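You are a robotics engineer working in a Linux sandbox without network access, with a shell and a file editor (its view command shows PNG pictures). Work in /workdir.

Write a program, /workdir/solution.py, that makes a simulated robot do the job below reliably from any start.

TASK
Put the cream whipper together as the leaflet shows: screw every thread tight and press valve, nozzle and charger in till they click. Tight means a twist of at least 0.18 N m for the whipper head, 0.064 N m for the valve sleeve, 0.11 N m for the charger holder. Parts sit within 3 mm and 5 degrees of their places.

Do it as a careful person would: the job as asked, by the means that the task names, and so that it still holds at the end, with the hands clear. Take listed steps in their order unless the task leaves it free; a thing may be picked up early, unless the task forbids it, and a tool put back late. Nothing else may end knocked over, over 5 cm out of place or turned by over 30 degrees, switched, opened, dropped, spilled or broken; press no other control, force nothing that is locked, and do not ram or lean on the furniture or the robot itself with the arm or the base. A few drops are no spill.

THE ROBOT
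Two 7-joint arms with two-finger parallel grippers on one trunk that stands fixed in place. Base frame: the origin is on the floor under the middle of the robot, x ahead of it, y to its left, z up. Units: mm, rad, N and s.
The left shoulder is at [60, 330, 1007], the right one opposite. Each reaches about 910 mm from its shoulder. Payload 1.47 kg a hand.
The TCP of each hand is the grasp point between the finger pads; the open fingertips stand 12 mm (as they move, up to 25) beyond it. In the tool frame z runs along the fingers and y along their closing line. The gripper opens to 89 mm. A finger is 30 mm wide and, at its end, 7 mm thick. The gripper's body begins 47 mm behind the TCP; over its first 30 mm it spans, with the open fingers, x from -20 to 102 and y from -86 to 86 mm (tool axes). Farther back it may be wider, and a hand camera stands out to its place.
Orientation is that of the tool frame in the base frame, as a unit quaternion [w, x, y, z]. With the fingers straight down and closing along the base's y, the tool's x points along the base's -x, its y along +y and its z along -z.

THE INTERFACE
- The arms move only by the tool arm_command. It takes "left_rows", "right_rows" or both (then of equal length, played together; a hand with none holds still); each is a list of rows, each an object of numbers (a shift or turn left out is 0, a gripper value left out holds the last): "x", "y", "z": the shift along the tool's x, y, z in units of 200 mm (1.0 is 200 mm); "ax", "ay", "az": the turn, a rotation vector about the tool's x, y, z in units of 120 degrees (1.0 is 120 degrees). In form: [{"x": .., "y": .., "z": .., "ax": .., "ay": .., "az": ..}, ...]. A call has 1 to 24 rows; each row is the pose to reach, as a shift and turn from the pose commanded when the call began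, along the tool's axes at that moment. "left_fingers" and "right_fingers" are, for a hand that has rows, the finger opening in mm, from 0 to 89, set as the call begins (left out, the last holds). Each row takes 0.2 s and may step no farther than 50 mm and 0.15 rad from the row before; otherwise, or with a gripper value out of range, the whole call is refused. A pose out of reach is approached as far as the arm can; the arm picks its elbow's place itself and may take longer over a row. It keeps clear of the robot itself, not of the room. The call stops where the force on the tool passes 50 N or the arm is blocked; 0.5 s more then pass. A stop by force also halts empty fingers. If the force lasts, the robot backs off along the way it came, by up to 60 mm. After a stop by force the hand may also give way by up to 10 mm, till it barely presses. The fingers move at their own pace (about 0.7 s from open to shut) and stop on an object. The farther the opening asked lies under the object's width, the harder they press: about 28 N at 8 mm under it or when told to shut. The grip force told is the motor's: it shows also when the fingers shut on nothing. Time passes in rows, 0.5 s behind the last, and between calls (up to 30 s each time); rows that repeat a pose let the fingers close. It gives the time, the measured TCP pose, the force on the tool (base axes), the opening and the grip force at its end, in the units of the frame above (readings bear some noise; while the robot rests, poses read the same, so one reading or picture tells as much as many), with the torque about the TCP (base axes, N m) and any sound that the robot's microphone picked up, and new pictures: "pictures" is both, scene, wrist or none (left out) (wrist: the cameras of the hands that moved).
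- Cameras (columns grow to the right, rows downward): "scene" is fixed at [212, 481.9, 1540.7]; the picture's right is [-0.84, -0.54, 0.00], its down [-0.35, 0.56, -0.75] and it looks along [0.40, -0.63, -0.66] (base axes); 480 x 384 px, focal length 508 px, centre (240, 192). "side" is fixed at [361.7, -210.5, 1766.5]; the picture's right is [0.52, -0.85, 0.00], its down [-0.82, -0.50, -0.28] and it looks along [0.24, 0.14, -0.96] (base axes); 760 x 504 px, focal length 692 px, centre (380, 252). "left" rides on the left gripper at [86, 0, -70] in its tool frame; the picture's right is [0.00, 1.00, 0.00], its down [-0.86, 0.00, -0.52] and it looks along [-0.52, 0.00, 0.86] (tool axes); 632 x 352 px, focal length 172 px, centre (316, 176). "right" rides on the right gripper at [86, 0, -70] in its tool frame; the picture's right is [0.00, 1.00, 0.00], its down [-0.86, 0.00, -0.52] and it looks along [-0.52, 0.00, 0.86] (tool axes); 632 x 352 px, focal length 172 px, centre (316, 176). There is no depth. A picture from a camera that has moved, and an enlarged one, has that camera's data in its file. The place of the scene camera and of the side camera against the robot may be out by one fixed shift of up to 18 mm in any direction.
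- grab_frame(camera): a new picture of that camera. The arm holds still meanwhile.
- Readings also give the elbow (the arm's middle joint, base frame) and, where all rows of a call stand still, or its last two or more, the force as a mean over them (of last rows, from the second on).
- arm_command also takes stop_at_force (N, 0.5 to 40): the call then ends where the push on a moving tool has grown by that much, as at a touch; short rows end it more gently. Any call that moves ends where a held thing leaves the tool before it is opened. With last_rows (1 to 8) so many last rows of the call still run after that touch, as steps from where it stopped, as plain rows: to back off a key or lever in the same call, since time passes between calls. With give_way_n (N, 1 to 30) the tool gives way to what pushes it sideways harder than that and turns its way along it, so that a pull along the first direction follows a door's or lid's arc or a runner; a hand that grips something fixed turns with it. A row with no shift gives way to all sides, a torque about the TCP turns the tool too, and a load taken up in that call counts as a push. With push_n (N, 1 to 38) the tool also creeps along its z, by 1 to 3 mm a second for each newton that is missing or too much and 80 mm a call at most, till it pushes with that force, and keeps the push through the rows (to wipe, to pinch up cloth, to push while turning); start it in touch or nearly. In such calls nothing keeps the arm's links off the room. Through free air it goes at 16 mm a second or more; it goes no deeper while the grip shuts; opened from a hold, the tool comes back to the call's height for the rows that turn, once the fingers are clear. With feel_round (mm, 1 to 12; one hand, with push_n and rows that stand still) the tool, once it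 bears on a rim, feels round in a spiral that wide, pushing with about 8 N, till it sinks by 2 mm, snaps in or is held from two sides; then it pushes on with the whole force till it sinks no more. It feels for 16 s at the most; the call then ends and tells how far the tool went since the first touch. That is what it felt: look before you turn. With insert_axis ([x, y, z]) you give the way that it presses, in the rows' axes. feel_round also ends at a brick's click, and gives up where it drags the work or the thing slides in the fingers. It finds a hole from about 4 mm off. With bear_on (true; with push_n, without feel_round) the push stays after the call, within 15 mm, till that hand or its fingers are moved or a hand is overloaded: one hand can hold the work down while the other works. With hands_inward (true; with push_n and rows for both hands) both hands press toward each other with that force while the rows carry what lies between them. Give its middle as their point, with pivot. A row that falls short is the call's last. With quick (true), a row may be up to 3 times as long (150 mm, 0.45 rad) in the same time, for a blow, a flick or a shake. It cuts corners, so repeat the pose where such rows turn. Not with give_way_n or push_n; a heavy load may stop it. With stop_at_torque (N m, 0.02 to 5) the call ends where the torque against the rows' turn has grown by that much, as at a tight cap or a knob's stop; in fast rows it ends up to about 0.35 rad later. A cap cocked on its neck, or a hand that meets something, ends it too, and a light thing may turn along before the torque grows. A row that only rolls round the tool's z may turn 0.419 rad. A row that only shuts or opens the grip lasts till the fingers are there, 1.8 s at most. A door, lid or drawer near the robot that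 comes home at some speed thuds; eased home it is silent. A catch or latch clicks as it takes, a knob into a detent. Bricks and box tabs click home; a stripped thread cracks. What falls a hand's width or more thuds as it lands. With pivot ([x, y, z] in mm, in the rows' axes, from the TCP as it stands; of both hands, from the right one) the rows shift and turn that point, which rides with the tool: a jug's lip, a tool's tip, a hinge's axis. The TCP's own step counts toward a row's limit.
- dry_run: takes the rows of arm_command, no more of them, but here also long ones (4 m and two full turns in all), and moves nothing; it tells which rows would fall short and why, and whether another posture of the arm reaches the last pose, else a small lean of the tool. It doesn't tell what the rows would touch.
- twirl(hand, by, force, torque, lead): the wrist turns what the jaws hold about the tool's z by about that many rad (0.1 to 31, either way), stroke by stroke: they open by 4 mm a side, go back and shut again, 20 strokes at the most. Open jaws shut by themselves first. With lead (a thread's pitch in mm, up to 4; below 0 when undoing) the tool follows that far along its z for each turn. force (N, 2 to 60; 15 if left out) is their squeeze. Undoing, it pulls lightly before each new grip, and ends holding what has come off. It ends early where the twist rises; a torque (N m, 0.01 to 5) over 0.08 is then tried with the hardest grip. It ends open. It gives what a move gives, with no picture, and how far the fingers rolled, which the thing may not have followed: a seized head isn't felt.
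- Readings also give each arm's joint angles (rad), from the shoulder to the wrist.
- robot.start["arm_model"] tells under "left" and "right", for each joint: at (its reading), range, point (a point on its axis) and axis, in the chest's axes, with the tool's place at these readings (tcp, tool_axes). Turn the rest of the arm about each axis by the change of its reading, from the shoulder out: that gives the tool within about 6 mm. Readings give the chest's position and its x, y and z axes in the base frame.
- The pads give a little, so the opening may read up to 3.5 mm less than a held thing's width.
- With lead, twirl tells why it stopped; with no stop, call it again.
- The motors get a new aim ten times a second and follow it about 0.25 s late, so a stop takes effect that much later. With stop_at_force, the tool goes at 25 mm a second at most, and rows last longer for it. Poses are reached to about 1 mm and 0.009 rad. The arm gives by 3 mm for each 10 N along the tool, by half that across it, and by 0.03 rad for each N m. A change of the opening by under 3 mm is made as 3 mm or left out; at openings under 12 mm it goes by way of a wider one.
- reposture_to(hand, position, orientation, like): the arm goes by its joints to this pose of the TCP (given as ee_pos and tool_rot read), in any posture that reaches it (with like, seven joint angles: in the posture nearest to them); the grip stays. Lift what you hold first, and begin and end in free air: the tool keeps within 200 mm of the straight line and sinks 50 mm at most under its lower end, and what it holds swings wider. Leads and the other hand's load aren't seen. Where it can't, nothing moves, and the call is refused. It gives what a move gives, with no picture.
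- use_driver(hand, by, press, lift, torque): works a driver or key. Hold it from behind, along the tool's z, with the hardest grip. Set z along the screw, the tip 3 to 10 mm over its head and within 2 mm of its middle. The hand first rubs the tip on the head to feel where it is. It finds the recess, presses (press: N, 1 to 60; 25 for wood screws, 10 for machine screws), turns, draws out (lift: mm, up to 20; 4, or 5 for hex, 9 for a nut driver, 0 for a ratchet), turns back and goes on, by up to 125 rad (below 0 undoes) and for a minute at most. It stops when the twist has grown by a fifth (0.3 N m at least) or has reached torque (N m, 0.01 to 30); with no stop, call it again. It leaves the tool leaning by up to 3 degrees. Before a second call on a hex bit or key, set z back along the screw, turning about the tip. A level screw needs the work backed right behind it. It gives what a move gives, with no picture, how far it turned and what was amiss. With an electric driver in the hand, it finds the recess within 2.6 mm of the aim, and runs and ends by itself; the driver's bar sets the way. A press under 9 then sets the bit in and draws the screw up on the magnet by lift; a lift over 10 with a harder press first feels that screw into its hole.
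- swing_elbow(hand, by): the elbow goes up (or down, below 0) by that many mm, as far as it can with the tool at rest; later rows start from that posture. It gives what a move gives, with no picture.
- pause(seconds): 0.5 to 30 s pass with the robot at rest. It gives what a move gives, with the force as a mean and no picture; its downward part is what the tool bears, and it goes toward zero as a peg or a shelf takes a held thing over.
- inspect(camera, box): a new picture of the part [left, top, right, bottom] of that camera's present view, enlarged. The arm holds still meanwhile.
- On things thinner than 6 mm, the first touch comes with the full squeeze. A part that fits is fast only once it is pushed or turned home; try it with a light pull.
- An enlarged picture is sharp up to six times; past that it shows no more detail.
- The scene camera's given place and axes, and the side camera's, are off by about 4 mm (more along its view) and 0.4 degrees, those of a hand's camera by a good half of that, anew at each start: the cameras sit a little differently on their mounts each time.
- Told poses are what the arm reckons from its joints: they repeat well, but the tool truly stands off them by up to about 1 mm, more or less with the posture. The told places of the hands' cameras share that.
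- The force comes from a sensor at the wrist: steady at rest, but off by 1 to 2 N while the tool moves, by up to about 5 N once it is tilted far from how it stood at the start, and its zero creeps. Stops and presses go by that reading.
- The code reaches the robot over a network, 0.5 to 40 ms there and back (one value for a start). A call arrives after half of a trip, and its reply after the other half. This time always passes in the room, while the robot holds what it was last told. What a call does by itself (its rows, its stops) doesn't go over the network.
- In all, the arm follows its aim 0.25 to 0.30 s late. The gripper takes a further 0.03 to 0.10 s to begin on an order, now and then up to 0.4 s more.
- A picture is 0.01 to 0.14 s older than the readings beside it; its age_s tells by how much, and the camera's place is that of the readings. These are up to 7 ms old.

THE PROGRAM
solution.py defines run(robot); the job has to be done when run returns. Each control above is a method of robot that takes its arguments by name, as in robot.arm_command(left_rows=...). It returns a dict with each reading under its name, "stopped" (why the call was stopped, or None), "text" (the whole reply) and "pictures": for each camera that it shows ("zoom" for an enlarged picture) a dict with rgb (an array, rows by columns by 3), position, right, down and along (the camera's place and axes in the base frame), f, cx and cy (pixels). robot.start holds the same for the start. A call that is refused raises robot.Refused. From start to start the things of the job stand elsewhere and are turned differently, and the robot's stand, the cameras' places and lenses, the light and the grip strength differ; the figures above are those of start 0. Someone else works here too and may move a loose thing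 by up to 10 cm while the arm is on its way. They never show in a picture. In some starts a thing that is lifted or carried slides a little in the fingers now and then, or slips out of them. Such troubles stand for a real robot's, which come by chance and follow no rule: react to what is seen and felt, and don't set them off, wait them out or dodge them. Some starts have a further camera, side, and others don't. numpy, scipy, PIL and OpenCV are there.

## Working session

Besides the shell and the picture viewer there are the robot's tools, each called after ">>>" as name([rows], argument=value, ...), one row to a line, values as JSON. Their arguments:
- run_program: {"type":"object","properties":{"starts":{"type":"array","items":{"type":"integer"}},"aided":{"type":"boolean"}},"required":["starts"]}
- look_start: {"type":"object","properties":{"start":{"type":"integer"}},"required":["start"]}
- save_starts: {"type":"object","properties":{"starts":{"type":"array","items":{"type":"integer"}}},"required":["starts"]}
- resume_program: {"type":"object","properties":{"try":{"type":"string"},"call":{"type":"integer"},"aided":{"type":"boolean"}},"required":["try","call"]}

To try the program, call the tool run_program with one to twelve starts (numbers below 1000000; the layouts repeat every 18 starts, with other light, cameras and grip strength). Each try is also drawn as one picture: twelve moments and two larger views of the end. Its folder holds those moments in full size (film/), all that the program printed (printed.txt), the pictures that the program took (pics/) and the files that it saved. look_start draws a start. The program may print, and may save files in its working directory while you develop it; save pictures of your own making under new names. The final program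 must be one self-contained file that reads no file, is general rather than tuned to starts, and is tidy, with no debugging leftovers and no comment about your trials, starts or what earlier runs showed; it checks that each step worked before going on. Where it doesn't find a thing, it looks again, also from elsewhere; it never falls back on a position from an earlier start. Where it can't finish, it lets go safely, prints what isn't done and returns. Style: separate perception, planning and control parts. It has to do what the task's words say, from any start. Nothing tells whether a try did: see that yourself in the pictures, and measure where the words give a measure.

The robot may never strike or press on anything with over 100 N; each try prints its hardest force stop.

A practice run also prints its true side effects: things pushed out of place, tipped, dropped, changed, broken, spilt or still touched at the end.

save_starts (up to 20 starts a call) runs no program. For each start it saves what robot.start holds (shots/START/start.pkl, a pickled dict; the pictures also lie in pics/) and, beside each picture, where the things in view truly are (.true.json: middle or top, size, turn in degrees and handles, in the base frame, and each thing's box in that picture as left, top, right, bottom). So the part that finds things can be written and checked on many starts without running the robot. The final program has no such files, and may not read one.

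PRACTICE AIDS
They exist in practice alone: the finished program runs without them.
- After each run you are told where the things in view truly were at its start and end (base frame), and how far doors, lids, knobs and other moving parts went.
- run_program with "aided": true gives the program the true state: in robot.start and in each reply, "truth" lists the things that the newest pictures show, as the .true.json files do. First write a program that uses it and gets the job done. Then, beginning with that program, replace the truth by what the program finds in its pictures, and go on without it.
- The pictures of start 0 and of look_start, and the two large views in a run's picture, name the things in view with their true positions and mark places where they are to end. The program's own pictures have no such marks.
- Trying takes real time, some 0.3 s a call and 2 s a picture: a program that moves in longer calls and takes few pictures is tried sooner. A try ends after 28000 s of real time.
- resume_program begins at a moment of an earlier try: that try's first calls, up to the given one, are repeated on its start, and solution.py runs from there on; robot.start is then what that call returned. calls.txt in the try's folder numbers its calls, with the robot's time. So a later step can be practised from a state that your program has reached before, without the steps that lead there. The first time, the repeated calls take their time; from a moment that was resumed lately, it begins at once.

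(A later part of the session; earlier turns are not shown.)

View /workdir/view/a.png

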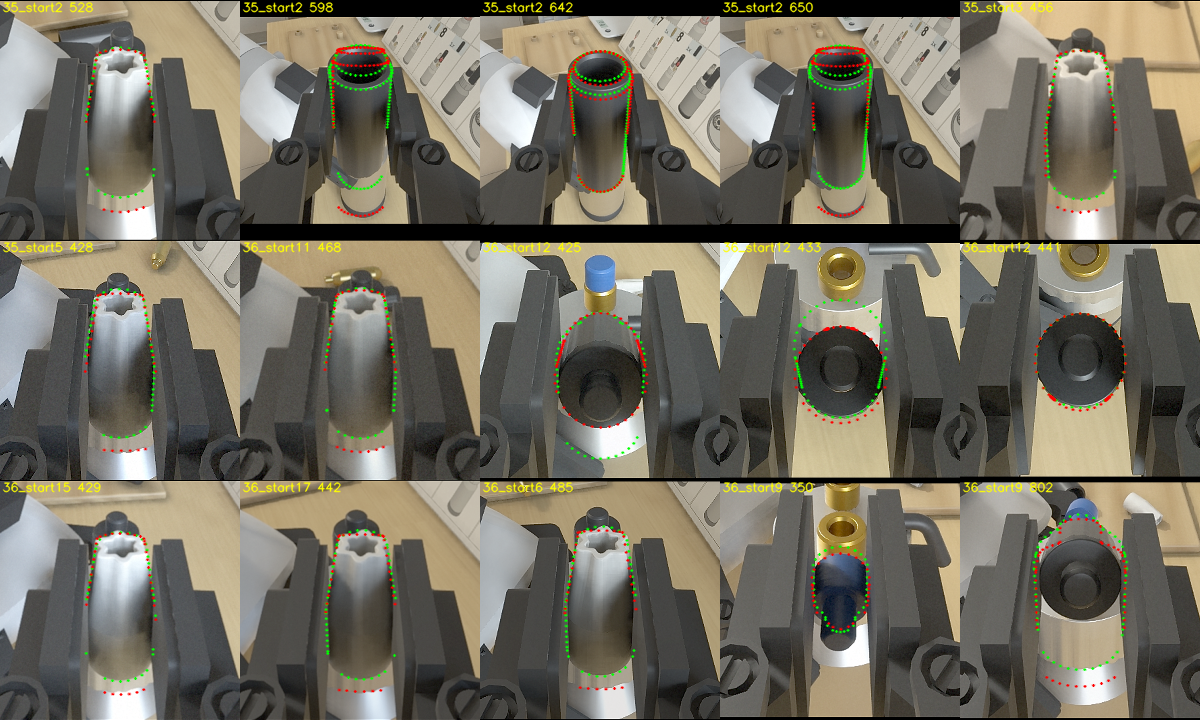

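```bash
cd /workdir && wc -l src/*.py && cat src/a_geometry.py src/b_shapes.py src/c_fit.py
```

```text
    94 src/a_geometry.py
   233 src/b_shapes.py
   193 src/c_fit.py
   239 src/d_find.py
   154 src/e_kinematics.py
   341 src/f_plan.py
   164 src/g_arm.py
   292 src/h_cell.py
   219 src/i_handle.py
   324 src/j_job.py
  2253 total
import contextlib
import functools
import heapq
import itertools
import re
from collections import namedtuple

import numpy as np
import cv2
from scipy import ndimage
from scipy.spatial.transform import Rotation

UP = np.array([0.0, 0.0, 1.0])


def unit(v):
    v = np.asarray(v, float)
    return v / np.maximum(np.linalg.norm(v, axis=-1, keepdims=True), 1e-12)


def turn(vector):
    """Rotation matrix of a rotation vector."""
    return cv2.Rodrigues(np.asarray(vector, float))[0]


def turn_vector(matrix):
    return Rotation.from_matrix(matrix).as_rotvec()


def rot_y(angle):
    return turn([0.0, angle, 0.0])


def rot_z(angle):
    return turn([0.0, 0.0, angle])


def heading(angle):
    return np.array([np.cos(angle), np.sin(angle), 0.0])


def azimuth(v):
    return float(np.arctan2(v[1], v[0]))


def wrap(angle):
    return (angle + np.pi) % (2 * np.pi) - np.pi


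def angle_between(a, b):
    return float(np.arccos(np.clip(unit(a) @ unit(b), -1.0, 1.0)))


def align(a, b):
    """The smallest rotation that takes direction a to direction b."""
    axis = np.cross(unit(a), unit(b))
    if np.linalg.norm(axis) < 1e-9:
        axis = np.cross(a, np.eye(3)[np.argmin(np.abs(a))])
    return turn(unit(axis) * angle_between(a, b))


class Pose:
    """A rigid frame: origin p and axes R (columns)."""

    def __init__(self, p, R=None):
        self.p = np.array(p, float)
        self.R = np.eye(3) if R is None else np.array(R, float)

    def __mul__(self, other):
        return Pose(self.p + self.R @ other.p, self.R @ other.R)

    def __call__(self, points):
        return np.asarray(points, float) @ self.R.T + self.p

    def local(self, points):
        return (np.asarray(points, float) - self.p) @ self.R

    def inverse(self):
        return Pose(-self.R.T @ self.p, self.R.T)

    def shifted(self, shift):
        return Pose(self.p + shift, self.R)

    def turned(self, R, about):
        return Pose(about + R @ (self.p - about), R @ self.R)

    @property
    def z(self):
        return self.R[:, 2]


def tool_axes(bearing, lean=0.0, roll=0.0):
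    """Fingers down with the camera toward the bearing, then raised toward it by lean."""
    return rot_z(bearing) @ rot_y(-lean) @ np.diag([1.0, -1.0, -1.0]) @ rot_z(roll)
from a_geometry import *
# ---8<---
# ============================================================================ shapes

Outline = namedtuple('Outline', 'points tangents outward crease colour')


class Lathe:
    """A body of revolution given by (height, radius) rings; creases are further rings that show."""

    def __init__(self, colour, rings, origin=(0, 0, 0), axis=UP, creases=()):
        self.colour, self.creases = colour, creases
        self.heights, self.radii = np.array(rings, float).T
        self.frame = Pose(origin, align(UP, np.asarray(axis, float)))

    def distance(self, points):
        q = self.frame.local(points)
        radial = np.sqrt(q[..., 0] ** 2 + q[..., 1] ** 2) - np.interp(q[..., 2], self.heights, self.radii)
        axial = np.maximum(self.heights[0] - q[..., 2], q[..., 2] - self.heights[-1])
        outside = np.sqrt(np.maximum(radial, 0) ** 2 + np.maximum(axial, 0) ** 2)
        return outside + np.minimum(np.maximum(radial, axial), 0)

    def surface(self, spacing):
        heights = np.union1d(self.heights, np.arange(self.heights[0], self.heights[-1], spacing))
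        rings = list(zip(heights, np.interp(heights, self.heights, self.radii)))
        rings += [(self.heights[end], radius) for end in (0, -1) for radius in np.arange(0, self.radii[end], spacing)]
        return self.frame(np.vstack([radius * circle(radius, spacing) + height * UP for height, radius in rings]))

    def curves(self, eye, spacing):
        """Rows of point, tangent, outward direction and crease flag for all that may show as an edge."""
        eye, rows = self.frame.local(eye), []
        rings = [(h, r, 0) for h, r in zip(self.heights, self.radii)] + [(h, r, 1) for h, r in self.creases]
        for height, radius, is_crease in rings:
            out = circle(radius, spacing)
            rows.append(np.c_[radius * out + height * UP, np.cross(UP, out), out, np.full(len(out), is_crease)])
        for h0, h1, r0, r1 in zip(self.heights, self.heights[1:], self.radii, self.radii[1:]):
            cosine = (r0 + (r1 - r0) / (h1 - h0) * (eye[2] - h0)) / max(np.hypot(eye[0], eye[1]), 1e-6)
            if h1 - h0 >= 0.9 * spacing and abs(cosine) < 1:
                for sign in (1, -1):
                    out = heading(azimuth(eye) + sign * np.arccos(cosine))
                    rows.append(segment(r0 * out + h0 * UP, r1 * out + h1 * UP, out, spacing, False))
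        rows, R = np.vstack(rows), self.frame.R
        return np.c_[self.frame(rows[:, :3]), rows[:, 3:6] @ R.T, rows[:, 6:9] @ R.T, rows[:, 9]]


class Plate(Lathe):
    """A level plate with round corners: a disc drawn out to all four sides."""

    def __init__(self, colour, rings, stretch):
        super().__init__(colour, rings)
        self.stretch = np.r_[stretch, 0.0]

    def distance(self, points):
        return super().distance(points - np.clip(points, -self.stretch, self.stretch))

    def surface(self, spacing):
        points = super().surface(spacing)
        return points + np.sign(points) * self.stretch

    def curves(self, eye, spacing):
        rows = [super().curves(eye, spacing)]
        rows[0][:, :3] += np.sign(rows[0][:, :3]) * self.stretch
        sides = [heading(quarter * np.pi / 2) for quarter in range(4)]
        for (height, radius), out in itertools.product(zip(self.heights, self.radii), sides):
            middle, along = out * (self.stretch + radius) + height * UP, np.cross(UP, out) * self.stretch
            rows.append(segment(middle - along, middle + along, out, spacing, False))
        return np.vstack(rows)


class Block:
    """A box along its frame's axes."""

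    def __init__(self, colour, corner, opposite):
        self.colour = colour
        self.centre, self.half = np.add(corner, opposite) / 2, np.abs(np.subtract(corner, opposite)) / 2

    def distance(self, points):
        x, y, z = (np.abs(points[..., k] - self.centre[k]) - self.half[k] for k in range(3))
        outside = np.sqrt(np.maximum(x, 0) ** 2 + np.maximum(y, 0) ** 2 + np.maximum(z, 0) ** 2)
        return outside + np.minimum(np.maximum(np.maximum(x, y), z), 0)

    def surface(self, spacing):
        steps = [np.linspace(-1, 1, int(2 * half / spacing) + 2) for half in self.half]
        grid = np.stack(np.meshgrid(*steps), -1).reshape(-1, 3)
        return self.centre + self.half * grid[np.abs(grid).max(axis=1) == 1]

    def curves(self, eye, spacing):
        rows = []
        for axis in range(3):
            for signs in ((1, 1), (1, -1), (-1, 1), (-1, -1)):
                out, along = np.insert(signs, axis, 0), self.half * np.eye(3)[axis]
                middle = self.centre + self.half * out
                rows.append(segment(middle - along, middle + along, unit(out), spacing, False))
        return np.vstack(rows)


def circle(radius, spacing):
    angle = np.linspace(0, 2 * np.pi, max(8, int(2 * np.pi * radius / spacing)), endpoint=False)
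    return np.c_[np.cos(angle), np.sin(angle), 0 * angle]


def segment(start, end, outward, spacing, is_crease):
    count = max(1, int(np.linalg.norm(end - start) / spacing))
    points = start + (np.arange(count)[:, None] + 0.5) / count * (end - start)
    return np.c_[points, np.tile(np.r_[unit(end - start), outward, is_crease], (count, 1))]


def rod(colour, start, end, radius):
    span = np.subtract(end, start)
    return Lathe(colour, [(0, radius), (np.linalg.norm(span), radius)], start, unit(span))


class Shape:
    """A rigid thing made of solids. Distances are negative inside."""

    RAY = np.geomspace(0.4, 120.0, 26)[:, None]

    def __init__(self, name, *solids):
        self.name, self.solids = name, solids
        corners = self.surface(40.0)
        self.hub = (corners.min(axis=0) + corners.max(axis=0)) / 2
        self.span = np.linalg.norm(corners - self.hub, axis=1).max() + 5.0

    def distance(self, points):
        return functools.reduce(np.minimum, (solid.distance(points) for solid in self.solids))

    def surface(self, spacing):
        return np.vstack([solid.surface(spacing) for solid in self.solids])

    def hides(self, points, eye):
        """Which points have the thing between them and the eye, all in the thing's frame."""
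        return self.distance(points[:, None] + self.RAY * unit(eye - points)[:, None]).min(axis=1) < -0.06

    def outline(self, pose, eye, spacing):
        """The edges seen from an eye; their outward directions are square to the line of sight."""
        eye, found = pose.local(eye), []
        for solid in self.solids:
            rows = solid.curves(eye, spacing)
            points, crease, sight = rows[:, :3], rows[:, 9] > 0, unit(eye - rows[:, :3])
            grazing = solid.distance(points[:, None] - self.RAY * sight[:, None]).min(axis=1) > -0.06
            normal = unit(np.cross(rows[:, 3:6], sight))
            probe = solid.distance(points + 0.3 * normal) - solid.distance(points - 0.3 * normal)
            side = np.where(crease | (np.abs(probe) < 0.02), np.sum(normal * rows[:, 6:9], axis=1), probe)
            rows[:, 6:9] = normal * np.where(side < 0, -1.0, 1.0)[:, None]
            rows = rows[crease | grazing]
            rows = rows[~self.hides(rows[:, :3], eye)]
            found.append(np.c_[rows, np.full(len(rows), COLOURS.index(solid.colour))])
        rows = np.vstack(found)
        return Outline(pose(rows[:, :3]), rows[:, 3:6] @ pose.R.T, rows[:, 6:9] @ pose.R.T,
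                       rows[:, 9] > 0, rows[:, 10].astype(int))


class Part(Shape):
    """A part of the whipper: on the whipper its z axis points up, and its origin is at its lower end."""

    def __init__(self, name, *solids):
        super().__init__(name, *solids)
        self.colour = solids[0].colour
        self.length, self.radius = float(solids[0].heights[-1]), float(solids[0].radii.max())
        self.middle = 0.5 * self.length * UP
        self.skin = self.surface(3.0)


class Squashed:
    """A soft part, pressed to some width along a direction."""

    def __init__(self, part, direction, width):
        self.part, self.middle = part, part.middle
        self.squash = np.eye(3) - (1.0 - width / (2 * part.radius)) * np.outer(direction, direction)

    def outline(self, pose, eye, spacing):
        outline = self.part.outline(pose, eye, spacing)
        return outline._replace(points=pose.p + (outline.points - pose.p) @ self.squash,
                                tangents=unit(outline.tangents @ self.squash),
                                outward=unit(outline.outward @ np.linalg.inv(self.squash)))


class Assembly:
    """Parts joined into one body; members are (part, pose in the body's frame) pairs."""

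    def __init__(self, members):
        self.members, self.middle = members, members[-1][1].p * UP

    def outline(self, pose, eye, spacing):
        pieces = []
        for part, place in self.members:
            outline = part.outline(pose * place, eye, spacing)
            for other, other_place in self.members:
                if other is not part and len(outline.points):
                    frame = pose * other_place
                    shown = ~other.hides(frame.local(outline.points), frame.local(eye))
                    outline = Outline(*(column[shown] for column in outline))
            pieces.append(outline)
        return Outline(*map(np.concatenate, zip(*pieces)))


COLOURS = ('red', 'blue', 'gold', 'black', 'white', 'steel', 'wood')
VALVE_BOSS = np.array([-16.0, 0.0, 40.0])
CHARGER_BOSS = np.array([15.0, 0.0, 40.0])

BOTTLE = Part('bottle', Lathe('steel', [(0, 31), (100, 30.7), (118, 21), (135, 21)],
                              creases=[(10, 31), (100, 30.7), (135, 21)]),
              Lathe('black', [(135, 17), (135.1, 17)]))
SEAL = Part('seal', Lathe('red', [(0, 16.3), (7, 16.5), (7.01, 21), (10, 21)], creases=[(10, 12.5)]))
HEAD = Part('head', Lathe('steel', [(0, 28), (28, 27.7)], creases=[(28, 27.7)]),
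            Lathe('gold', [(-12, 7), (-0.8, 7), (0, 6.3)], VALVE_BOSS),
            Lathe('gold', [(-12, 9), (-0.8, 9), (0, 8.3)], CHARGER_BOSS),
            rod('black', (0, 12, 31), (0, 33, 33), 3.2), rod('black', (0, 35, 30), (0, 45, 10), 3.2))
VALVE = Part('valve', Lathe('blue', [(0, 3), (1.3, 4), (10, 4), (10.01, 6.8), (21, 6.8), (22, 6)]))
SLEEVE = Part('sleeve', Lathe('black', [(0, 11), (25, 11), (28, 10.3), (28.01, 5), (35, 5), (36, 4.2)]))
NOZZLE = Part('nozzle', Lathe('white', [(0, 9), (16, 9), (36, 5.8)]))
CHARGER = Part('charger', Lathe('gold', [(0, 3.6), (0.7, 4.25), (8, 4.25), (8.01, 6), (16, 9), (56, 9),
                                         (62, 7), (65, 2.5)]))
HOLDER = Part('holder', Lathe('black', [(0, 13.4), (70, 13.4), (75, 11)], creases=[(0, 10.5), (70, 13.4), (75, 11)]))
SLENDER = (VALVE, SLEEVE, NOZZLE, CHARGER, HOLDER)
PARTS = (BOTTLE, SEAL, HEAD) + SLENDER

# Where each part ends in the whipper's frame, and how far above that it first meets its mate.
Seat = namedtuple('Seat', 'place entry')
SEATS = {BOTTLE: Seat(Pose([0, 0, 0]), 0.0), SEAL: Seat(Pose([0, 0, 128]), 7.0), HEAD: Seat(Pose([0, 0, 120]), 18.0),
         VALVE: Seat(Pose([-16, 0, 150]), 10.0), SLEEVE: Seat(Pose([-16, 0, 148]), 24.0),
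         NOZZLE: Seat(Pose([-16, 0, 176]), 8.0), CHARGER: Seat(Pose([15, 0, 152]), 8.0),
         HOLDER: Seat(Pose([15, 0, 148]), 69.0)}

BOARD = Shape('board', Block('wood', (-85, -105, 0), (85, 105, 10)),
              Lathe('wood', [(10, 10), (19.5, 10)], (55, 75, 0), creases=[(19.5, 4.6)]),
              Lathe('wood', [(10, 10), (19.5, 10)], (-55, 75, 0), creases=[(19.5, 4.6)]),
              Lathe('wood', [(10, 4.5), (16, 4.5)], (0, 75, 0)),
              Lathe('wood', [(10, 9.5), (28, 9.5)], (55, 15, 0), creases=[(28, 9.5)]))
SCALE = Shape('scale', Plate('white', [(13.5, 20), (18, 20)], (90, 65)))
LEAFLET_HALF_WIDTH = 210.0
LEAFLET = Shape('leaflet', Block('white', (0, -LEAFLET_HALF_WIDTH, 0), (4, LEAFLET_HALF_WIDTH, 297)))
LEAFLET_SLOPE = Pose([0, 0, 4], rot_y(np.radians(30.0)))
from b_shapes import *
# ---8<---
# ============================================================================ perception: pictures and model fitting

CAMERA_MOUNT = Pose([85.5, 0.0, -69.45], rot_y(-np.radians(31.12)) @ rot_z(np.pi / 2))
FRAME_SIZE = np.array([632.0, 352.0])
FOCAL_LENGTH = 172.0
TABLE = 780.0


def finger_tip(opening):
    """How far the fingertips stand beyond the TCP; their links swing them forward as they shut."""
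    return 25.0 - 52.3 + np.sqrt(52.3 ** 2 - (opening / 2 - 10.0) ** 2)


def ramp(value, low, high):
    return np.clip((value - low) / (high - low), 0.0, 1.0)


def sample(image, pixels):
    grid = np.asarray(pixels, np.float32).reshape(len(pixels), -1, 2)
    values = cv2.remap(image, grid, None, cv2.INTER_LINEAR, borderMode=cv2.BORDER_REPLICATE)
    return values.reshape(np.shape(pixels)[:-1] + image.shape[2:])


def tones(rgb):
    """Log red/green, log green/blue and log brightness: shadows change only the last."""
    log = np.log(cv2.GaussianBlur(rgb.astype(np.float32), (0, 0), 0.9) + 6.0)
    return np.stack([log[..., 0] - log[..., 1], log[..., 1] - log[..., 2], log.mean(axis=-1)], -1)


def likeness(tone):
    """How well tones, taken against the table's wood, match each of COLOURS (last axis)."""
    warm, yellow, bright = np.moveaxis(tone, -1, 0)
    red, blue = ramp(warm, 0.2, 0.6), ramp(-warm - yellow, 0.75, 1.25)
    gold = ramp(yellow, 0.07, 0.3) * (1 - red)
    grey = ramp(-warm - yellow, 0.12, 0.42) * (1 - blue)
    wood = (1 - red) * (1 - blue) * (1 - gold) * (1 - grey)
    return np.stack([red, blue, gold, grey * ramp(-bright, -0.1, 0.5), grey * ramp(bright, -0.3, 0.3),
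                     grey * ramp(bright, -1.0, -0.5), wood], -1)


class View:
    """A picture from a hand camera, with the tool's pose and the opening at that moment."""

    def __init__(self, picture, tcp, opening, mount, wood):
        axes = np.stack([picture[key] for key in ('right', 'down', 'along')], 1)
        self.tool = Pose(tcp, Rotation.from_matrix(axes).as_matrix() @ CAMERA_MOUNT.R.T)
        self.opening = opening
        self.camera = self.tool * mount
        self.f = float(picture['f'])
        self.centre = np.array([picture['cx'], picture['cy']], float) - 0.5
        self.rgb = np.asarray(picture['rgb'])
        self.tone = tones(self.rgb)
        self.wood = self._table_tone() if wood is None else wood
        self.tone[..., :2] -= self.wood
        self.tone[..., 2] -= self._lighting()

    def _table_tone(self):
        ahead = level_grid((620.0, -80.0), (80.0, 240.0), 4.0, TABLE)
        return np.median(sample(self.tone, self.project(ahead))[..., :2], axis=(0, 1))

    def _lighting(self):
        """The brightness that wood has around each pixel."""
        small = self.tone[::8, ::8]
        weight = (np.hypot(small[..., 0], small[..., 1]) < 0.13).astype(np.float32)
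        usual = np.median(small[..., 2][weight > 0]) if weight.mean() > 0.05 else np.median(small[..., 2])
        total, share = (cv2.GaussianBlur(image, (0, 0), 9) for image in (weight * small[..., 2], weight))
        return cv2.resize((total + 0.03 * usual) / (share + 0.03), self.tone.shape[1::-1])

    def project(self, points):
        q = self.camera.local(points)
        return self.centre + self.f * q[..., :2] / np.maximum(q[..., 2:], 1.0)

    def tone_at(self, points):
        return sample(self.tone, self.project(points))

    def sees(self, points):
        """Which points lie in the picture and not behind the camera's own gripper."""
        pixels, size = self.project(points), np.array(self.tone.shape[1::-1])
        seen = np.all((pixels > 3) & (pixels < size - 4), axis=-1)
        eye, half, tip = self.tool.local(self.camera.p), self.opening / 2, finger_tip(self.opening)
        sight = self.tool.local(points) - eye
        boxes = [((-15, half + 0.5, tip - 42), (15, half + 7, tip + 0.5)),
                 ((-9, half + 1, tip - 45), (9, half + 13, tip - 8)),
                 ((-17, half - 4, tip - 80), (17, half + 45, tip - 39)), ((-40, -1, -160), (22, 56, -45))]
        for corner, opposite in boxes:
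            for side in ([1, 1, 1], [1, -1, 1]):
                a, b = ((np.multiply(end, side) - eye) / (sight + 1e-9) for end in (corner, opposite))
                enter, leave = np.minimum(a, b).max(axis=-1), np.maximum(a, b).min(axis=-1)
                seen &= (enter >= leave) | (enter <= 0) | (enter >= 1)
        return seen


def level_grid(centre, half_size, spacing, height):
    """Points of a level rectangle; rows run along x, columns along y."""
    xs, ys = (c + np.arange(-half, half + 1e-6, spacing) for c, half in zip(centre, half_size))
    return np.stack(np.broadcast_arrays(xs[:, None], ys[None], height), -1)


def stitch(whole, tiles):
    """Join enlarged tiles into one picture, evening out their exposures against the whole frame."""
    corners = np.array([[-tile['cx'], -tile['cy']] for tile in tiles])
    origin = corners.min(0)
    height, width = tiles[0]['rgb'].shape[:2]
    places = np.round(corners - origin).astype(int)
    rgb = np.zeros((places[:, 1].max() + height, places[:, 0].max() + width, 3), np.float32)
    filled = np.zeros(rgb.shape[:2], bool)
    for tile, (u, v) in zip(tiles, places):
        k = whole['f'] / tile['f']
        left, top = whole['cx'] - k * tile['cx'], whole['cy'] - k * tile['cy']
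        same = cv2.getRectSubPix(whole['rgb'], (int(k * width), int(k * height)),
                                 (left + k * width / 2 - 0.5, top + k * height / 2 - 0.5))
        rgb[v:v + height, u:u + width] = tile['rgb'] * same.mean() / max(tile['rgb'].mean(), 1.0)
        filled[v:v + height, u:u + width] = True
    rgb[~filled] = cv2.dilate(rgb, np.ones((5, 5)))[~filled]
    return dict(tiles[0], rgb=np.clip(rgb, 0, 255).astype(np.uint8), cx=-origin[0], cy=-origin[1])


def visible(outline, view, blockers=()):
    """The piece of an outline that a view shows; blockers are (shape, pose) pairs that may hide it."""
    keep = view.sees(outline.points)
    for shape, pose in blockers:
        keep &= ~shape.hides(pose.local(outline.points), pose.local(view.camera.p))
    return Outline(*(column[keep] for column in outline))


def edge_strengths(view, outline, offsets):
    """For each outline point, how much like its edge the picture looks at each outward offset (mm)."""
    pixel = np.linalg.norm(outline.points - view.camera.p, axis=1)[:, None, None] / view.f
    width = np.maximum(1.7 * pixel, 0.3) * outline.outward[:, None]
    places = outline.points[:, None] + offsets[:, None] * outline.outward[:, None]
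    inner, outer = (np.mean([view.tone_at(places + side * width + shift * outline.tangents[:, None])
                             for shift in (-0.7, 0.0, 0.7)], axis=0) for side in (-1, 1))
    step = np.linalg.norm((inner - outer) / (0.25, 0.3, 0.7), axis=-1)
    own = np.take_along_axis(likeness(inner) - likeness(outer), outline.colour[:, None, None], -1)[..., 0]
    own = np.where(outline.crease[:, None], np.abs(own), own)
    return step * (0.6 + np.clip(own, -0.4, 0.6))


def settle(outlines, views, centre, reach, slack, drift):
    """The small motion (shift, turn about centre) that best lays outlines on the pictures' edges.

    slack holds the motion's expected spread, a 6 x 6 matrix of its columns; drift is the motion made so far.
    """
    offsets = np.linspace(-reach, reach, 41)
    strength = np.vstack([edge_strengths(view, outline, offsets) for view, outline in zip(views, outlines)])
    before, middle, after = strength[:, :-2], strength[:, 1:-1], strength[:, 2:]
    peaks = np.where((middle >= before) & (middle > after), np.tanh(middle / 0.8), 0.0)
    places = offsets[1:-1] + 0.025 * reach * (after - before) / np.maximum(2 * middle - before - after, 1e-6)
    lever = np.vstack([np.c_[o.outward, np.cross(o.points - centre, o.outward)] for o in outlines])
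    stiffness, motion, rows = np.linalg.inv(slack @ slack.T), np.zeros(6), np.arange(len(lever))
    for spread in reach * np.array([1.0, 0.7, 0.5, 0.35, 0.25, 0.2]):
        appeal = peaks / (1 + ((places - (lever @ motion)[:, None]) / spread) ** 2)
        best = appeal.argmax(axis=1)
        weight = appeal[rows, best] ** 2 / (spread + 0.3) ** 2
        motion = np.linalg.solve(lever.T * weight @ lever + stiffness,
                                 lever.T * weight @ places[rows, best] - stiffness @ drift)
    return motion


def spread(shift, tilt, axes=np.eye(3)):
    """Slack for a fit: spreads of shift (mm) and turn (rad) along the given axes."""
    return np.kron(np.eye(2), axes) * np.r_[np.broadcast_to(shift, 3), np.broadcast_to(tilt, 3)]


def fit(shape, pose, views, reaches, slack, blockers=(), spacing=1.5):
    """Refine a pose so that the shape's edges lie on the pictures' edges."""
    drift, middle = np.zeros(6), getattr(shape, 'middle', np.zeros(3))
    for reach in reaches:
        pairs = [(visible(shape.outline(pose, view.camera.p, spacing), view, blockers), view) for view in views]
        pairs = [(outline, view) for outline, view in pairs if len(outline.points) > 3]
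        if not pairs:
            break
        motion = settle(*zip(*pairs), pose(middle), reach, slack, drift)
        pose, drift = pose.turned(turn(motion[3:]), pose(middle)).shifted(motion[:3]), drift + motion
    return pose


def support(shape, pose, views, blockers=(), spacing=1.5):
    """From 0 to 1: how well the pictures bear out the shape's edges and colours at a pose."""
    marks, count = [], 0
    for view in views:
        whole = shape.outline(pose, view.camera.p, spacing)
        outline = visible(whole, view, blockers)
        if len(outline.points) > 3:
            count += len(whole.points)
            edge = np.tanh(edge_strengths(view, outline, np.linspace(-0.6, 0.6, 5)).max(axis=1) / 0.8)
            inner, outer = (likeness(view.tone_at(outline.points + side * outline.outward)) for side in (-2.2, 2.2))
            own = np.where(outline.crease, 1.0, (inner - outer)[np.arange(len(edge)), outline.colour])
            marks.append(np.sqrt(edge) * (0.25 + 0.75 * ramp(own, 0.0, 0.6)) * ramp(edge, 0.05, 0.25))
    marks = np.concatenate(marks) if marks else np.zeros(1)
    return float(marks.sum() / max(len(marks), 0.5 * count, 1.0))
```

```bash
cd /workdir && cat src/d_find.py src/e_kinematics.py
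```

```text
from c_fit import *
# ---8<---
# ============================================================================ perception: finding things

Sighting = namedtuple('Sighting', 'pose support')
TURNS = np.linspace(0, 2 * np.pi, 24, endpoint=False)

# The support that a part in plain view gets; shiny and black parts show their edges less well.
USUAL_SUPPORT = {BOTTLE: 0.62, SEAL: 0.95, HEAD: 0.78, VALVE: 0.93, SLEEVE: 0.7, NOZZLE: 0.9, CHARGER: 0.83, HOLDER: 0.73}


def finger_outline(view, side):
    """The tip, the inner edge and the outer edge of one open finger."""
    edges = [((15, 3, -1.6), (15, 6, -1.6), (0, 0, 1), 0.5), ((11, 0.4, -1), (-11, 0.4, -1), (0, -1, 0), 2.0),
             ((15, 7.5, -2), (15, 7.5, -18), (0, 1, 0), 2.0)]
    root, mirror = np.array([0, view.opening / 2, finger_tip(view.opening)]), np.array([1, side, 1])
    rows = np.vstack([segment((root + a) * mirror, (root + b) * mirror, out * mirror, spacing, False)
                      for a, b, out, spacing in edges])
    points, tangents = view.tool(rows[:, :3]), rows[:, 3:6] @ view.tool.R.T
    normal = unit(np.cross(tangents, points - view.camera.p))
    normal *= np.sign(np.sum(normal @ view.tool.R * rows[:, 6:9], axis=1))[:, None]
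    return Outline(points, tangents, normal, rows[:, 9] > 0, np.full(len(rows), COLOURS.index('black')))


def calibrate_mount(views):
    """The camera's true place on the hand, from a picture of each finger, and how well the fingers show."""
    mount = CAMERA_MOUNT
    outlines = [finger_outline(view, side) for view, side in zip(views, (1, -1))]
    for reach in (7.0, 4.0, 2.0, 1.0):
        motion = settle(outlines, views, views[0].camera.p, reach, spread(10.0, 1e-5), np.zeros(6))
        mount = mount.shifted(-motion[:3] @ views[0].tool.R)
        for view in views:
            view.camera = view.tool * mount
    marks = [edge_strengths(view, outline, np.linspace(-0.2, 0.2, 3)).max(axis=1) > 0.3
             for view, outline in zip(views, outlines)]
    return mount, float(np.mean(marks))


def level_map(views, grid, measure):
    """A measure of the tones at grid points, averaged over the views that see them."""
    seen = [view.sees(grid) for view in views]
    total = sum(measure(view.tone_at(grid)) * mask for view, mask in zip(views, seen))
    return (total / np.maximum(sum(seen), 1)).astype(np.float32)


def saturation(tone):
    return tone[..., 0] + tone[..., 1]


def find_table(views):
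    """Where the table's top begins (x) and where it ends on the left (y)."""
    def border(profiles):
        step = ndimage.convolve1d(profiles, [1.0] * 4 + [0.0] + [-1.0] * 4, axis=0, mode='nearest')
        return int(np.percentile(step, 35, axis=1).argmax())
    grid = level_grid((460.0, -120.0), (150.0, 240.0), 1.5, TABLE)
    front = grid[border(level_map(views, grid, saturation)), 0, 0]
    grid = level_grid((front + 130.0, 280.0), (120.0, 200.0), 1.5, TABLE)[:, ::-1]
    return front, grid[0, border(level_map(views, grid, saturation).T), 1]


def find_grey_edge(views, centre, half_size, length):
    """The frame at the middle of a straight stretch along which the wood gives way to something grey behind it."""
    best, spacing = [], 2.0
    for yaw in np.radians(np.arange(-8.0, 8.5, 1.0)):
        grid = Pose(np.r_[centre, 0.0], rot_z(yaw))(level_grid((0.0, 0.0), half_size, spacing, TABLE + 3.0))
        grey = ramp(-level_map(views, grid, saturation), 0.05, 0.3)
        step = ndimage.convolve1d(grey, [1.0] * 5 + [0.0] + [-1.0] * 5, axis=0, mode='nearest')
        score = ndimage.uniform_filter1d(step, int(length / spacing), axis=1, mode='constant')
        place = grid[np.unravel_index(score.argmax(), score.shape)]
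        best.append((score.max(), Pose(place - 3.0 * UP, rot_z(yaw))))
    return max(best, key=lambda entry: entry[0])[1]


def fit_level(shape, pose, views, reaches, blockers=()):
    """Refine the pose of a thing that stands flat on the table."""
    return fit(shape, pose, views, reaches, spread((reaches[0], reaches[0], 0.05), (1e-4, 1e-4, 0.01 * reaches[0])),
               blockers, 3.0)


def find_back_row(views, front, left):
    """The poses of the scale and of the leaflet's lower edge, which stands to its right."""
    leaflet = find_grey_edge(views, (front + 300.0, left - 450.0), (90.0, 320.0), 2 * LEAFLET_HALF_WIDTH)
    leaflet = fit_level(LEAFLET, leaflet * LEAFLET_SLOPE, views, (20.0, 10.0, 4.0)) * LEAFLET_SLOPE.inverse()
    end = leaflet.p[1] + LEAFLET_HALF_WIDTH
    scale = find_grey_edge(views, (front + 300.0, (left + end) / 2), (90.0, max(left - end, 40.0) / 2), 150.0)
    return fit_level(SCALE, scale * Pose([104.0, 0, 0]), views, (16.0, 8.0, 4.0)), leaflet


def find_board(views, centre, half_size):
    """The parts board, by its four straight sides."""
    best, spacing = [], 2.0
    half = BOARD.solids[0].half[:2]
    for yaw in np.radians(np.arange(-12.0, 13.0, 2.0)):
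        frame = Pose(np.r_[centre[:2], 0.0], rot_z(yaw))
        grid = frame(level_grid((0.0, 0.0), half_size + half, spacing, TABLE + 10.0))
        bright, score = level_map(views, grid, lambda tone: tone[..., 2]), 1.0
        for axis in (0, 1):
            edge = ndimage.maximum_filter1d(np.minimum(np.abs(np.gradient(bright, axis=axis)), 0.06), 2, axis)
            side = ndimage.uniform_filter1d(edge, int(2 * half[1 - axis] / spacing), 1 - axis)
            for sign in (1, -1):
                score = score * np.roll(side, sign * int(round(half[axis] / spacing)), axis)
        rim = (half / spacing).astype(int)
        inner = score[rim[0]:-rim[0], rim[1]:-rim[1]]
        place = grid[tuple(np.unravel_index(inner.argmax(), inner.shape) + rim)]
        best.append((inner.max(), Pose(place - 10.0 * UP, frame.R)))
    return fit_level(BOARD, max(best, key=lambda entry: entry[0])[1], views, (6.0, 3.0, 2.0))


def peaks(score, count, radius):
    """The highest separate peaks of a map."""
    top = (score == ndimage.maximum_filter(score, 2 * radius + 1)) & (score > 0.1)
    return np.argwhere(top)[np.argsort(-score[top])[:count]]


def match(image, inside):
    """How well a colour map is filled inside a mask and empty just around it."""
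    around = ndimage.binary_dilation(inside, iterations=4) & ~ndimage.binary_dilation(inside)
    return cv2.filter2D(image, -1, (inside / inside.sum() - 0.8 * around / around.sum()).astype(np.float32),
                        borderType=cv2.BORDER_CONSTANT)


def marks_of(part, patch):
    """What shows of a part from straight above: (colour, height, [(axes, mask over a patch), ...]) for each way it rests."""
    if part is HEAD:
        bosses = Shape('bosses', *part.solids[1:3])
        return [('gold', 36.0, [(R, bosses.distance(patch @ R + 36.0 * UP) < 0) for R in map(rot_z, TURNS[:12])])]
    marker = part.solids[-1] if part is BOTTLE else part.solids[0]
    top = marker.heights[-1]
    marks = [(marker.colour, top, [(np.eye(3), marker.distance(patch + (top - 0.01) * UP) < 0)])]
    if part in SLENDER:
        sideways = [align(UP, heading(yaw)) for yaw in TURNS]
        marks.append((marker.colour, part.radius, [(R, marker.distance(patch @ R + part.middle) < 0) for R in sideways]))
    return marks


def guesses(part, views, centre, half_size, allowed, count):
    """Rough poses of a part from its colour, seen as if from straight above."""
    spacing, found = 1.5, []
    patch = level_grid((0.0, 0.0), 2 * [spacing * np.ceil(max(part.length / 2, part.radius) / spacing + 6)], spacing, 0.0)
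    for colour, height, masks in marks_of(part, patch):
        grid = level_grid(centre[:2], half_size, spacing, TABLE + (0.0 if part is BOTTLE else 4.0) + height)
        image = level_map(views, grid, lambda tone: likeness(tone)[..., COLOURS.index(colour)])
        scores = np.array([match(image, inside) for _, inside in masks])
        for row, column in peaks(scores.max(axis=0) * allowed(grid), count, 8):
            R = masks[scores[:, row, column].argmax()][0]
            middle = grid[row, column] + R[2, 2] * (part.length / 2 - height) * UP
            found.append((scores[:, row, column].max(), Pose(middle - R @ part.middle, R)))
    return [pose for score, pose in found if score > 0.55 * max(score for score, _ in found)]


def on_end(part, pose):
    return part in SLENDER and abs(pose.z[2]) > 0.7


def levelled(part, pose):
    """A pose with its tilt set to the one at which the part rests on a level top, if that is close to it."""
    rises = np.array([1.0, -1.0] + [0.0] * (part in SLENDER) + [-0.158] * (part is NOZZLE))
    rise = rises[np.abs(np.arcsin(rises) - np.arcsin(np.clip(pose.z[2], -1, 1))).argmin()]
    level = pose.turned(align(pose.z, rise * UP + np.sqrt(1 - rise ** 2) * heading(azimuth(pose.z))), pose(part.middle))
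    return level if np.abs(level(part.skin) - pose(part.skin))[:, 2].max() < 2.4 else pose


def variants(part, pose):
    """Poses that look much like a pose, to be told apart by fitting each."""
    middle = pose(part.middle)
    if part is BOTTLE:
        turns = [np.eye(3)]
    elif part is HEAD:
        turns = [rot_z(yaw) for yaw in TURNS[::2]]
    elif part is SEAL:
        turns = [np.eye(3)] + [turn(0.45 * heading(yaw)) for yaw in TURNS[::6]]
    else:
        turns = [np.eye(3), turn(np.pi * (heading(0.0) if on_end(part, pose) else UP))]
    poses = [pose.turned(R, middle) for R in turns]
    if part in SLENDER and not on_end(part, pose):
        poses += variants(part, Pose(middle - part.radius * UP))
    return poses


def wrong_way_round(pose, views):
    """From 0 to 1: how much the holder's ends speak against a pose. Its mouth is dark, its top is not."""
    doubts = [0.0]
    for view, (height, sign) in itertools.product(views, ((0.0, -1.0), (HOLDER.length, 1.0))):
        eye = pose.local(view.camera.p) - height * UP
        if sign * unit(eye)[2] > 0.28 and view.sees(pose(height * UP)):
            face = np.vstack([radius * circle(radius, 2.0) for radius in (3.0, 6.0)])
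            wall = [HOLDER.radius * heading(azimuth(eye) + angle) - sign * depth * UP
                    for angle in np.linspace(-0.9, 0.9, 7) for depth in (8.0, 12.0, 16.0, 20.0)]
            face, wall = (view.tone_at(pose(np.add(points, height * UP)))[:, 2] for points in (face, wall))
            doubts.append(ramp(sign * (np.percentile(wall, 15) - np.percentile(face, 25) - 0.55), 0.0, 0.5))
    return max(doubts)


def credit(part, pose, views):
    """How likely a pose is: parts do not sink into the table and seldom stand on end on it."""
    height = pose(part.skin)[:, 2].min() - TABLE
    doubt = 0.3 * ramp(-height, 3.5, 8.0) + 0.18 * (on_end(part, pose) and height < 50.0)
    return 1.0 - doubt - (0.3 * wrong_way_round(pose, views) if part is HOLDER else 0.0)


def refine(part, starts, views, blockers):
    """Fits of a part from several starting poses, the best first, with their support as a share of the usual."""
    slack = spread((10, 10, 0.05), 1e-4) if part is BOTTLE else spread(8.0, 0.3)
    rough = [fit(part, pose, views, (7.0, 4.0), slack, blockers, 3.0) for pose in starts]
    rough.sort(key=lambda pose: -support(part, pose, views, blockers, 3.0))
    fine = [fit(part, pose, views, (4.0, 2.0, 1.5), slack, blockers) for pose in rough[:4]]
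    rated = [Sighting(pose, credit(part, pose, views) * support(part, pose, views, blockers) / USUAL_SUPPORT[part])
             for pose in fine]
    return sorted(rated, key=lambda sighting: -sighting.support)


def locate(part, views, centre, half_size, on_table, others):
    """Sightings of a part within a level rectangle, the best first; others are the things already known."""
    def vacant(points):
        gaps = [shape.distance(pose.local(points)) for shape, pose in others if shape.colour == part.colour]
        return on_table(points) & (np.min(gaps, axis=0) > 2.0 if gaps else True)
    blockers = [(shape, pose) for shape, pose in others if shape.radius > 25.0]
    found = []
    for guess in guesses(part, views, centre, half_size, vacant, 3):
        found += refine(part, variants(part, guess), views, blockers)
    found = [sighting for sighting in found if vacant(sighting.pose(part.middle))]
    return sorted(found, key=lambda sighting: -sighting.support)


def find_in_hand(part, held, view):
    """A part's pose in the frame of the tool that holds it; it may have slid or swung between the pads."""
    tool, anchor = view.tool, held(part.middle)
    shape = Squashed(part, tool.R[:, 1], view.opening + 1.0) if part is SEAL else part
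    firm, loose = (spread((4.0, 0.4, 2.0), (0.01, swing, 0.15 if part is HEAD else 0.01), tool.R) for swing in (0.01, 0.15))
    starts = [(held, firm, 1.0)] + [(held.shifted(slide), firm, 0.93) for slide in ([-7, 0, 0], [7, 0, 0], [0, 0, 5])]
    starts += [(held.turned(rot_y(swing), anchor), loose, 0.85) for swing in np.linspace(-1.4, 1.4, 9)]
    fits = [fit(shape, tool * start, [view], (4.0, 2.0, 1.0), slack) for start, slack, _ in starts]
    marks = [trust * support(shape, pose, [view]) for pose, (_, _, trust) in zip(fits, starts)]
    best = fits[int(np.argmax(marks))]
    # One picture says little of depth: a shift along the line of sight counts only as far as one across it bears it out.
    sight, shift = unit(tool(anchor) - view.camera.p), best(part.middle) - tool(anchor)
    limit = 0.3 + np.linalg.norm(np.cross(sight, shift))
    best = best.shifted((np.clip(shift @ sight, -limit, limit) - shift @ sight) * sight)
    return Sighting(tool.inverse() * best, max(marks))
from d_find import *
# ---8<---
# ============================================================================ planning: arms and obstacles

class Kinematics:
    """One arm's geometry, taken from the robot's arm model."""

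    def __init__(self, model, chest):
        self.limits = np.array(model['range'])
        frame, points, axes = Pose(chest.p, chest.R), [], []
        for point, axis, reading in zip(np.array(model['point']), unit(model['axis']), model['at']):
            points.append(frame(point))
            axes.append(frame.R @ axis)
            frame = frame * Pose([0, 0, 0]).turned(turn(-reading * axis), point)
        self.points, self.axes = np.array(points), np.array(axes)
        self.tool = frame * Pose(model['tcp'], np.array(model['tool_axes']).T)
        self.signs = np.sign(self.axes.sum(axis=1))
        self.shoulder = self.points[1]
        self.upper = (self.points[3] - self.points[1])[[0, 2]]
        self.fore = (self.points[5] - self.points[3])[[0, 2]]
        self.offset, _, self.length = (self.tool.p - self.points[5]) * [-1, 1, 1]

    def links(self, joints):
        """The places of the shoulder, the elbow and the wrist."""
        R, points = np.eye(3), [self.points[0]]
        for axis, angle, link in zip(self.axes[:5], joints, np.diff(self.points, axis=0)):
            R = R @ turn(angle * axis)
            points.append(points[-1] + R @ link)
        return points[1::2]

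    def forward(self, joints):
        """The tool's pose in a posture."""
        tool = self.tool
        for point, axis, angle in list(zip(self.points, self.axes, joints))[::-1]:
            tool = tool.turned(turn(angle * axis), point)
        return tool

    def _chain(self, pose, spin):
        """Joints for given angles of the last joint, with the elbow straight above the arm."""
        across = np.outer(np.cos(spin), -pose.R[:, 0]) + np.outer(np.sin(spin), pose.R[:, 1])
        wrist = pose.p - self.length * pose.z + self.offset * across - self.shoulder
        a, b = np.linalg.norm(self.upper), np.linalg.norm(self.fore)
        span = np.linalg.norm(wrist, axis=1)
        slope = np.arctan2(np.hypot(wrist[:, 0], wrist[:, 1]), wrist[:, 2])
        rise = np.arccos(np.clip((a * a + span ** 2 - b * b) / (2 * a * span), -1, 1))
        drop = np.arccos(np.clip((b * b + span ** 2 - a * a) / (2 * b * span), -1, 1))
        q1 = np.arctan2(wrist[:, 1], wrist[:, 0])
        q2 = slope - rise - np.arctan2(*self.upper)
        pitch = slope + drop - np.arctan2(*self.fore)
        along = np.stack([np.sin(pitch) * np.cos(q1), np.sin(pitch) * np.sin(q1), np.cos(pitch)], 1)
        side = np.stack([-np.sin(q1), np.cos(q1), 0 * q1], 1)
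        hinge = -np.outer(np.cos(spin), pose.R[:, 1]) - np.outer(np.sin(spin), pose.R[:, 0])
        below = np.stack([np.cos(pitch) * np.cos(q1), np.cos(pitch) * np.sin(q1), -np.sin(pitch)], 1)
        q5 = np.arctan2(-np.sum(hinge * below, 1), np.sum(hinge * side, 1))
        q6 = np.arctan2(-np.sum(along * across, 1), along @ pose.z)
        joints = np.stack([q1, q2, 0 * q1, pitch - q2, q5, q6, wrap(spin)], 1) * self.signs
        return joints, np.sum(hinge * along, 1), a + b - span

    def inverse(self, pose, slack=4.0, margin=0.04):
        """The elbow-up posture with the least twisted wrist that reaches the pose, or None."""
        spin = np.linspace(-np.pi, np.pi, 49)
        _, miss, _ = self._chain(pose, spin)
        i = np.flatnonzero(miss[:-1] * miss[1:] <= 0)
        if not len(i):
            return None
        roots = spin[i] + (spin[1] - spin[0]) * miss[i] / (miss[i] - miss[i + 1] + 1e-12)
        joints, _, spare = self._chain(pose, roots)
        good = (spare > slack) & (np.abs(joints[:, 5]) > 0.25) & (np.abs(joints[:, 4]) < 2.0)
        good &= np.all((joints > self.limits[:, 0] + margin) & (joints < self.limits[:, 1] - margin), 1)
        return joints[good][np.argmin(np.abs(joints[good, 4]))] if good.any() else None


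class Gripper(Shape):
    """The hand at one opening, with the points and margins by which it is kept clear of things."""

    def __init__(self, opening):
        half, tip = opening / 2, finger_tip(opening)
        knuckle = [np.interp(opening, (0, 20, 40, 89), ends) for ends in ((44, 54, 62, 79), (-45, -51, -56, -78))]
        pieces = [(Block('black', (-22, -54, -90), (22, 54, -47)), 14.0, 3.0),
                  (Block('black', (-38, -53, -160), (38, 53, -90)), 20.0, 4.0),
                  (Block('black', (-58, -15, -125), (-30, 15, -80)), 15.0, 3.0),
                  (Block('black', (60, -22, -104), (110, 22, -67)), 12.0, 2.0),
                  (rod('white', (0, 0, -160), (0, 0, -270), 46.0), 25.0, 6.0)]
        for side in (1, -1):
            pieces += [(Block('black', (-15, side * half, tip - 40), (15, side * (half + 7.5), tip)), 5.0, 0.0),
                       (Block('black', (-8, side * (half + 7), tip - 45), (8, side * (half + 13), tip - 9)), 7.0, 0.0),
                       (rod('black', (0, side * (half + 9), tip - 44), (0, side * knuckle[0], knuckle[1]), 9.0), 9.0, 1.0)]
        super().__init__('gripper', *(solid for solid, _, _ in pieces))
        skins = [solid.surface(spacing) for solid, spacing, _ in pieces]
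        self.skin = np.vstack(skins)
        self.margins = np.concatenate([np.full(len(skin), piece[2]) for skin, piece in zip(skins, pieces)])

    def distance(self, points):
        """As an obstacle, the hand is given a berth."""
        return super().distance(points) - 4.0


@functools.lru_cache(maxsize=None)
def _gripper(opening):
    return Gripper(opening)


def gripper(opening):
    return _gripper(round(min(opening, 89.0)))


LINK_RADIUS = 52.0
ARM_BERTH = 102.0


def arm_body(kinematics, joints, tool, opening, berth=ARM_BERTH):
    """An arm as an obstacle, with the berth that the robot wants round its links."""
    line = kinematics.links(joints)
    rods = [rod('white', a - 40.0 * unit(b - a), b + 40.0 * unit(b - a), berth) for a, b in zip(line, line[1:])]
    return [(gripper(opening), tool), (Shape('arm', *rods), Pose([0, 0, 0]))]


class Room:
    """The table, the scale and the leaflet along its back and whatever stands to its left, as one obstacle."""

    hub, span = np.zeros(3), np.inf

    def __init__(self, front, left, scale, leaflet):
        self.front, self.left, self.scale, self.leaflet = front, left, scale, leaflet
        self.table = Shape('table', Block('wood', (front, -1000, TABLE - 60), (1200, left, TABLE)))
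        self.beside = Block('white', (front + 70, left + 85, 0), (2000, 2000, 2500))

    def back_row(self, points):
        depth, across, height = np.moveaxis(self.leaflet.local(points) + [4.0, 0.0, -8.0], -1, 0)
        leaflet = np.maximum(np.maximum(-depth, 0.5 * height - 0.866 * depth), across - LEAFLET_HALF_WIDTH - 4.0)
        return np.minimum(SCALE.distance(self.scale.local(points)), leaflet)

    def inset(self, points):
        """How far points lie inside the table's free top, seen from above."""
        low = points[..., :3] * [1, 1, 0] + (TABLE + 14.0) * UP
        return np.min([low[..., 0] - self.front, self.left - low[..., 1], self.back_row(low)], axis=0)

    def may_hold(self, points):
        return self.inset(points) > -12.0

    def distance(self, points):
        return np.minimum(np.minimum(self.table.distance(points), self.beside.distance(points)), self.back_row(points))


def clearance(points, margins, obstacles):
    """The least room between points (last axes) and obstacles, a list of (shape, pose); 30 mm at the most."""
    flat, margins = points.reshape(-1, 3), np.broadcast_to(margins, points.shape[:-1]).ravel()
    room, squares, reach = np.full(len(flat), 30.0), np.einsum('ij,ij->i', flat, flat), margins.max() + 30.0
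    for shape, pose in obstacles:
        hub = pose(shape.hub)
        near = np.flatnonzero(squares - flat @ (2 * hub) < (shape.span + reach) ** 2 - hub @ hub)
        if len(near):
            room[near] = np.minimum(room[near], shape.distance(pose.local(flat[near])) - margins[near])
    return room.reshape(points.shape[:-1]).min(axis=-1)
```

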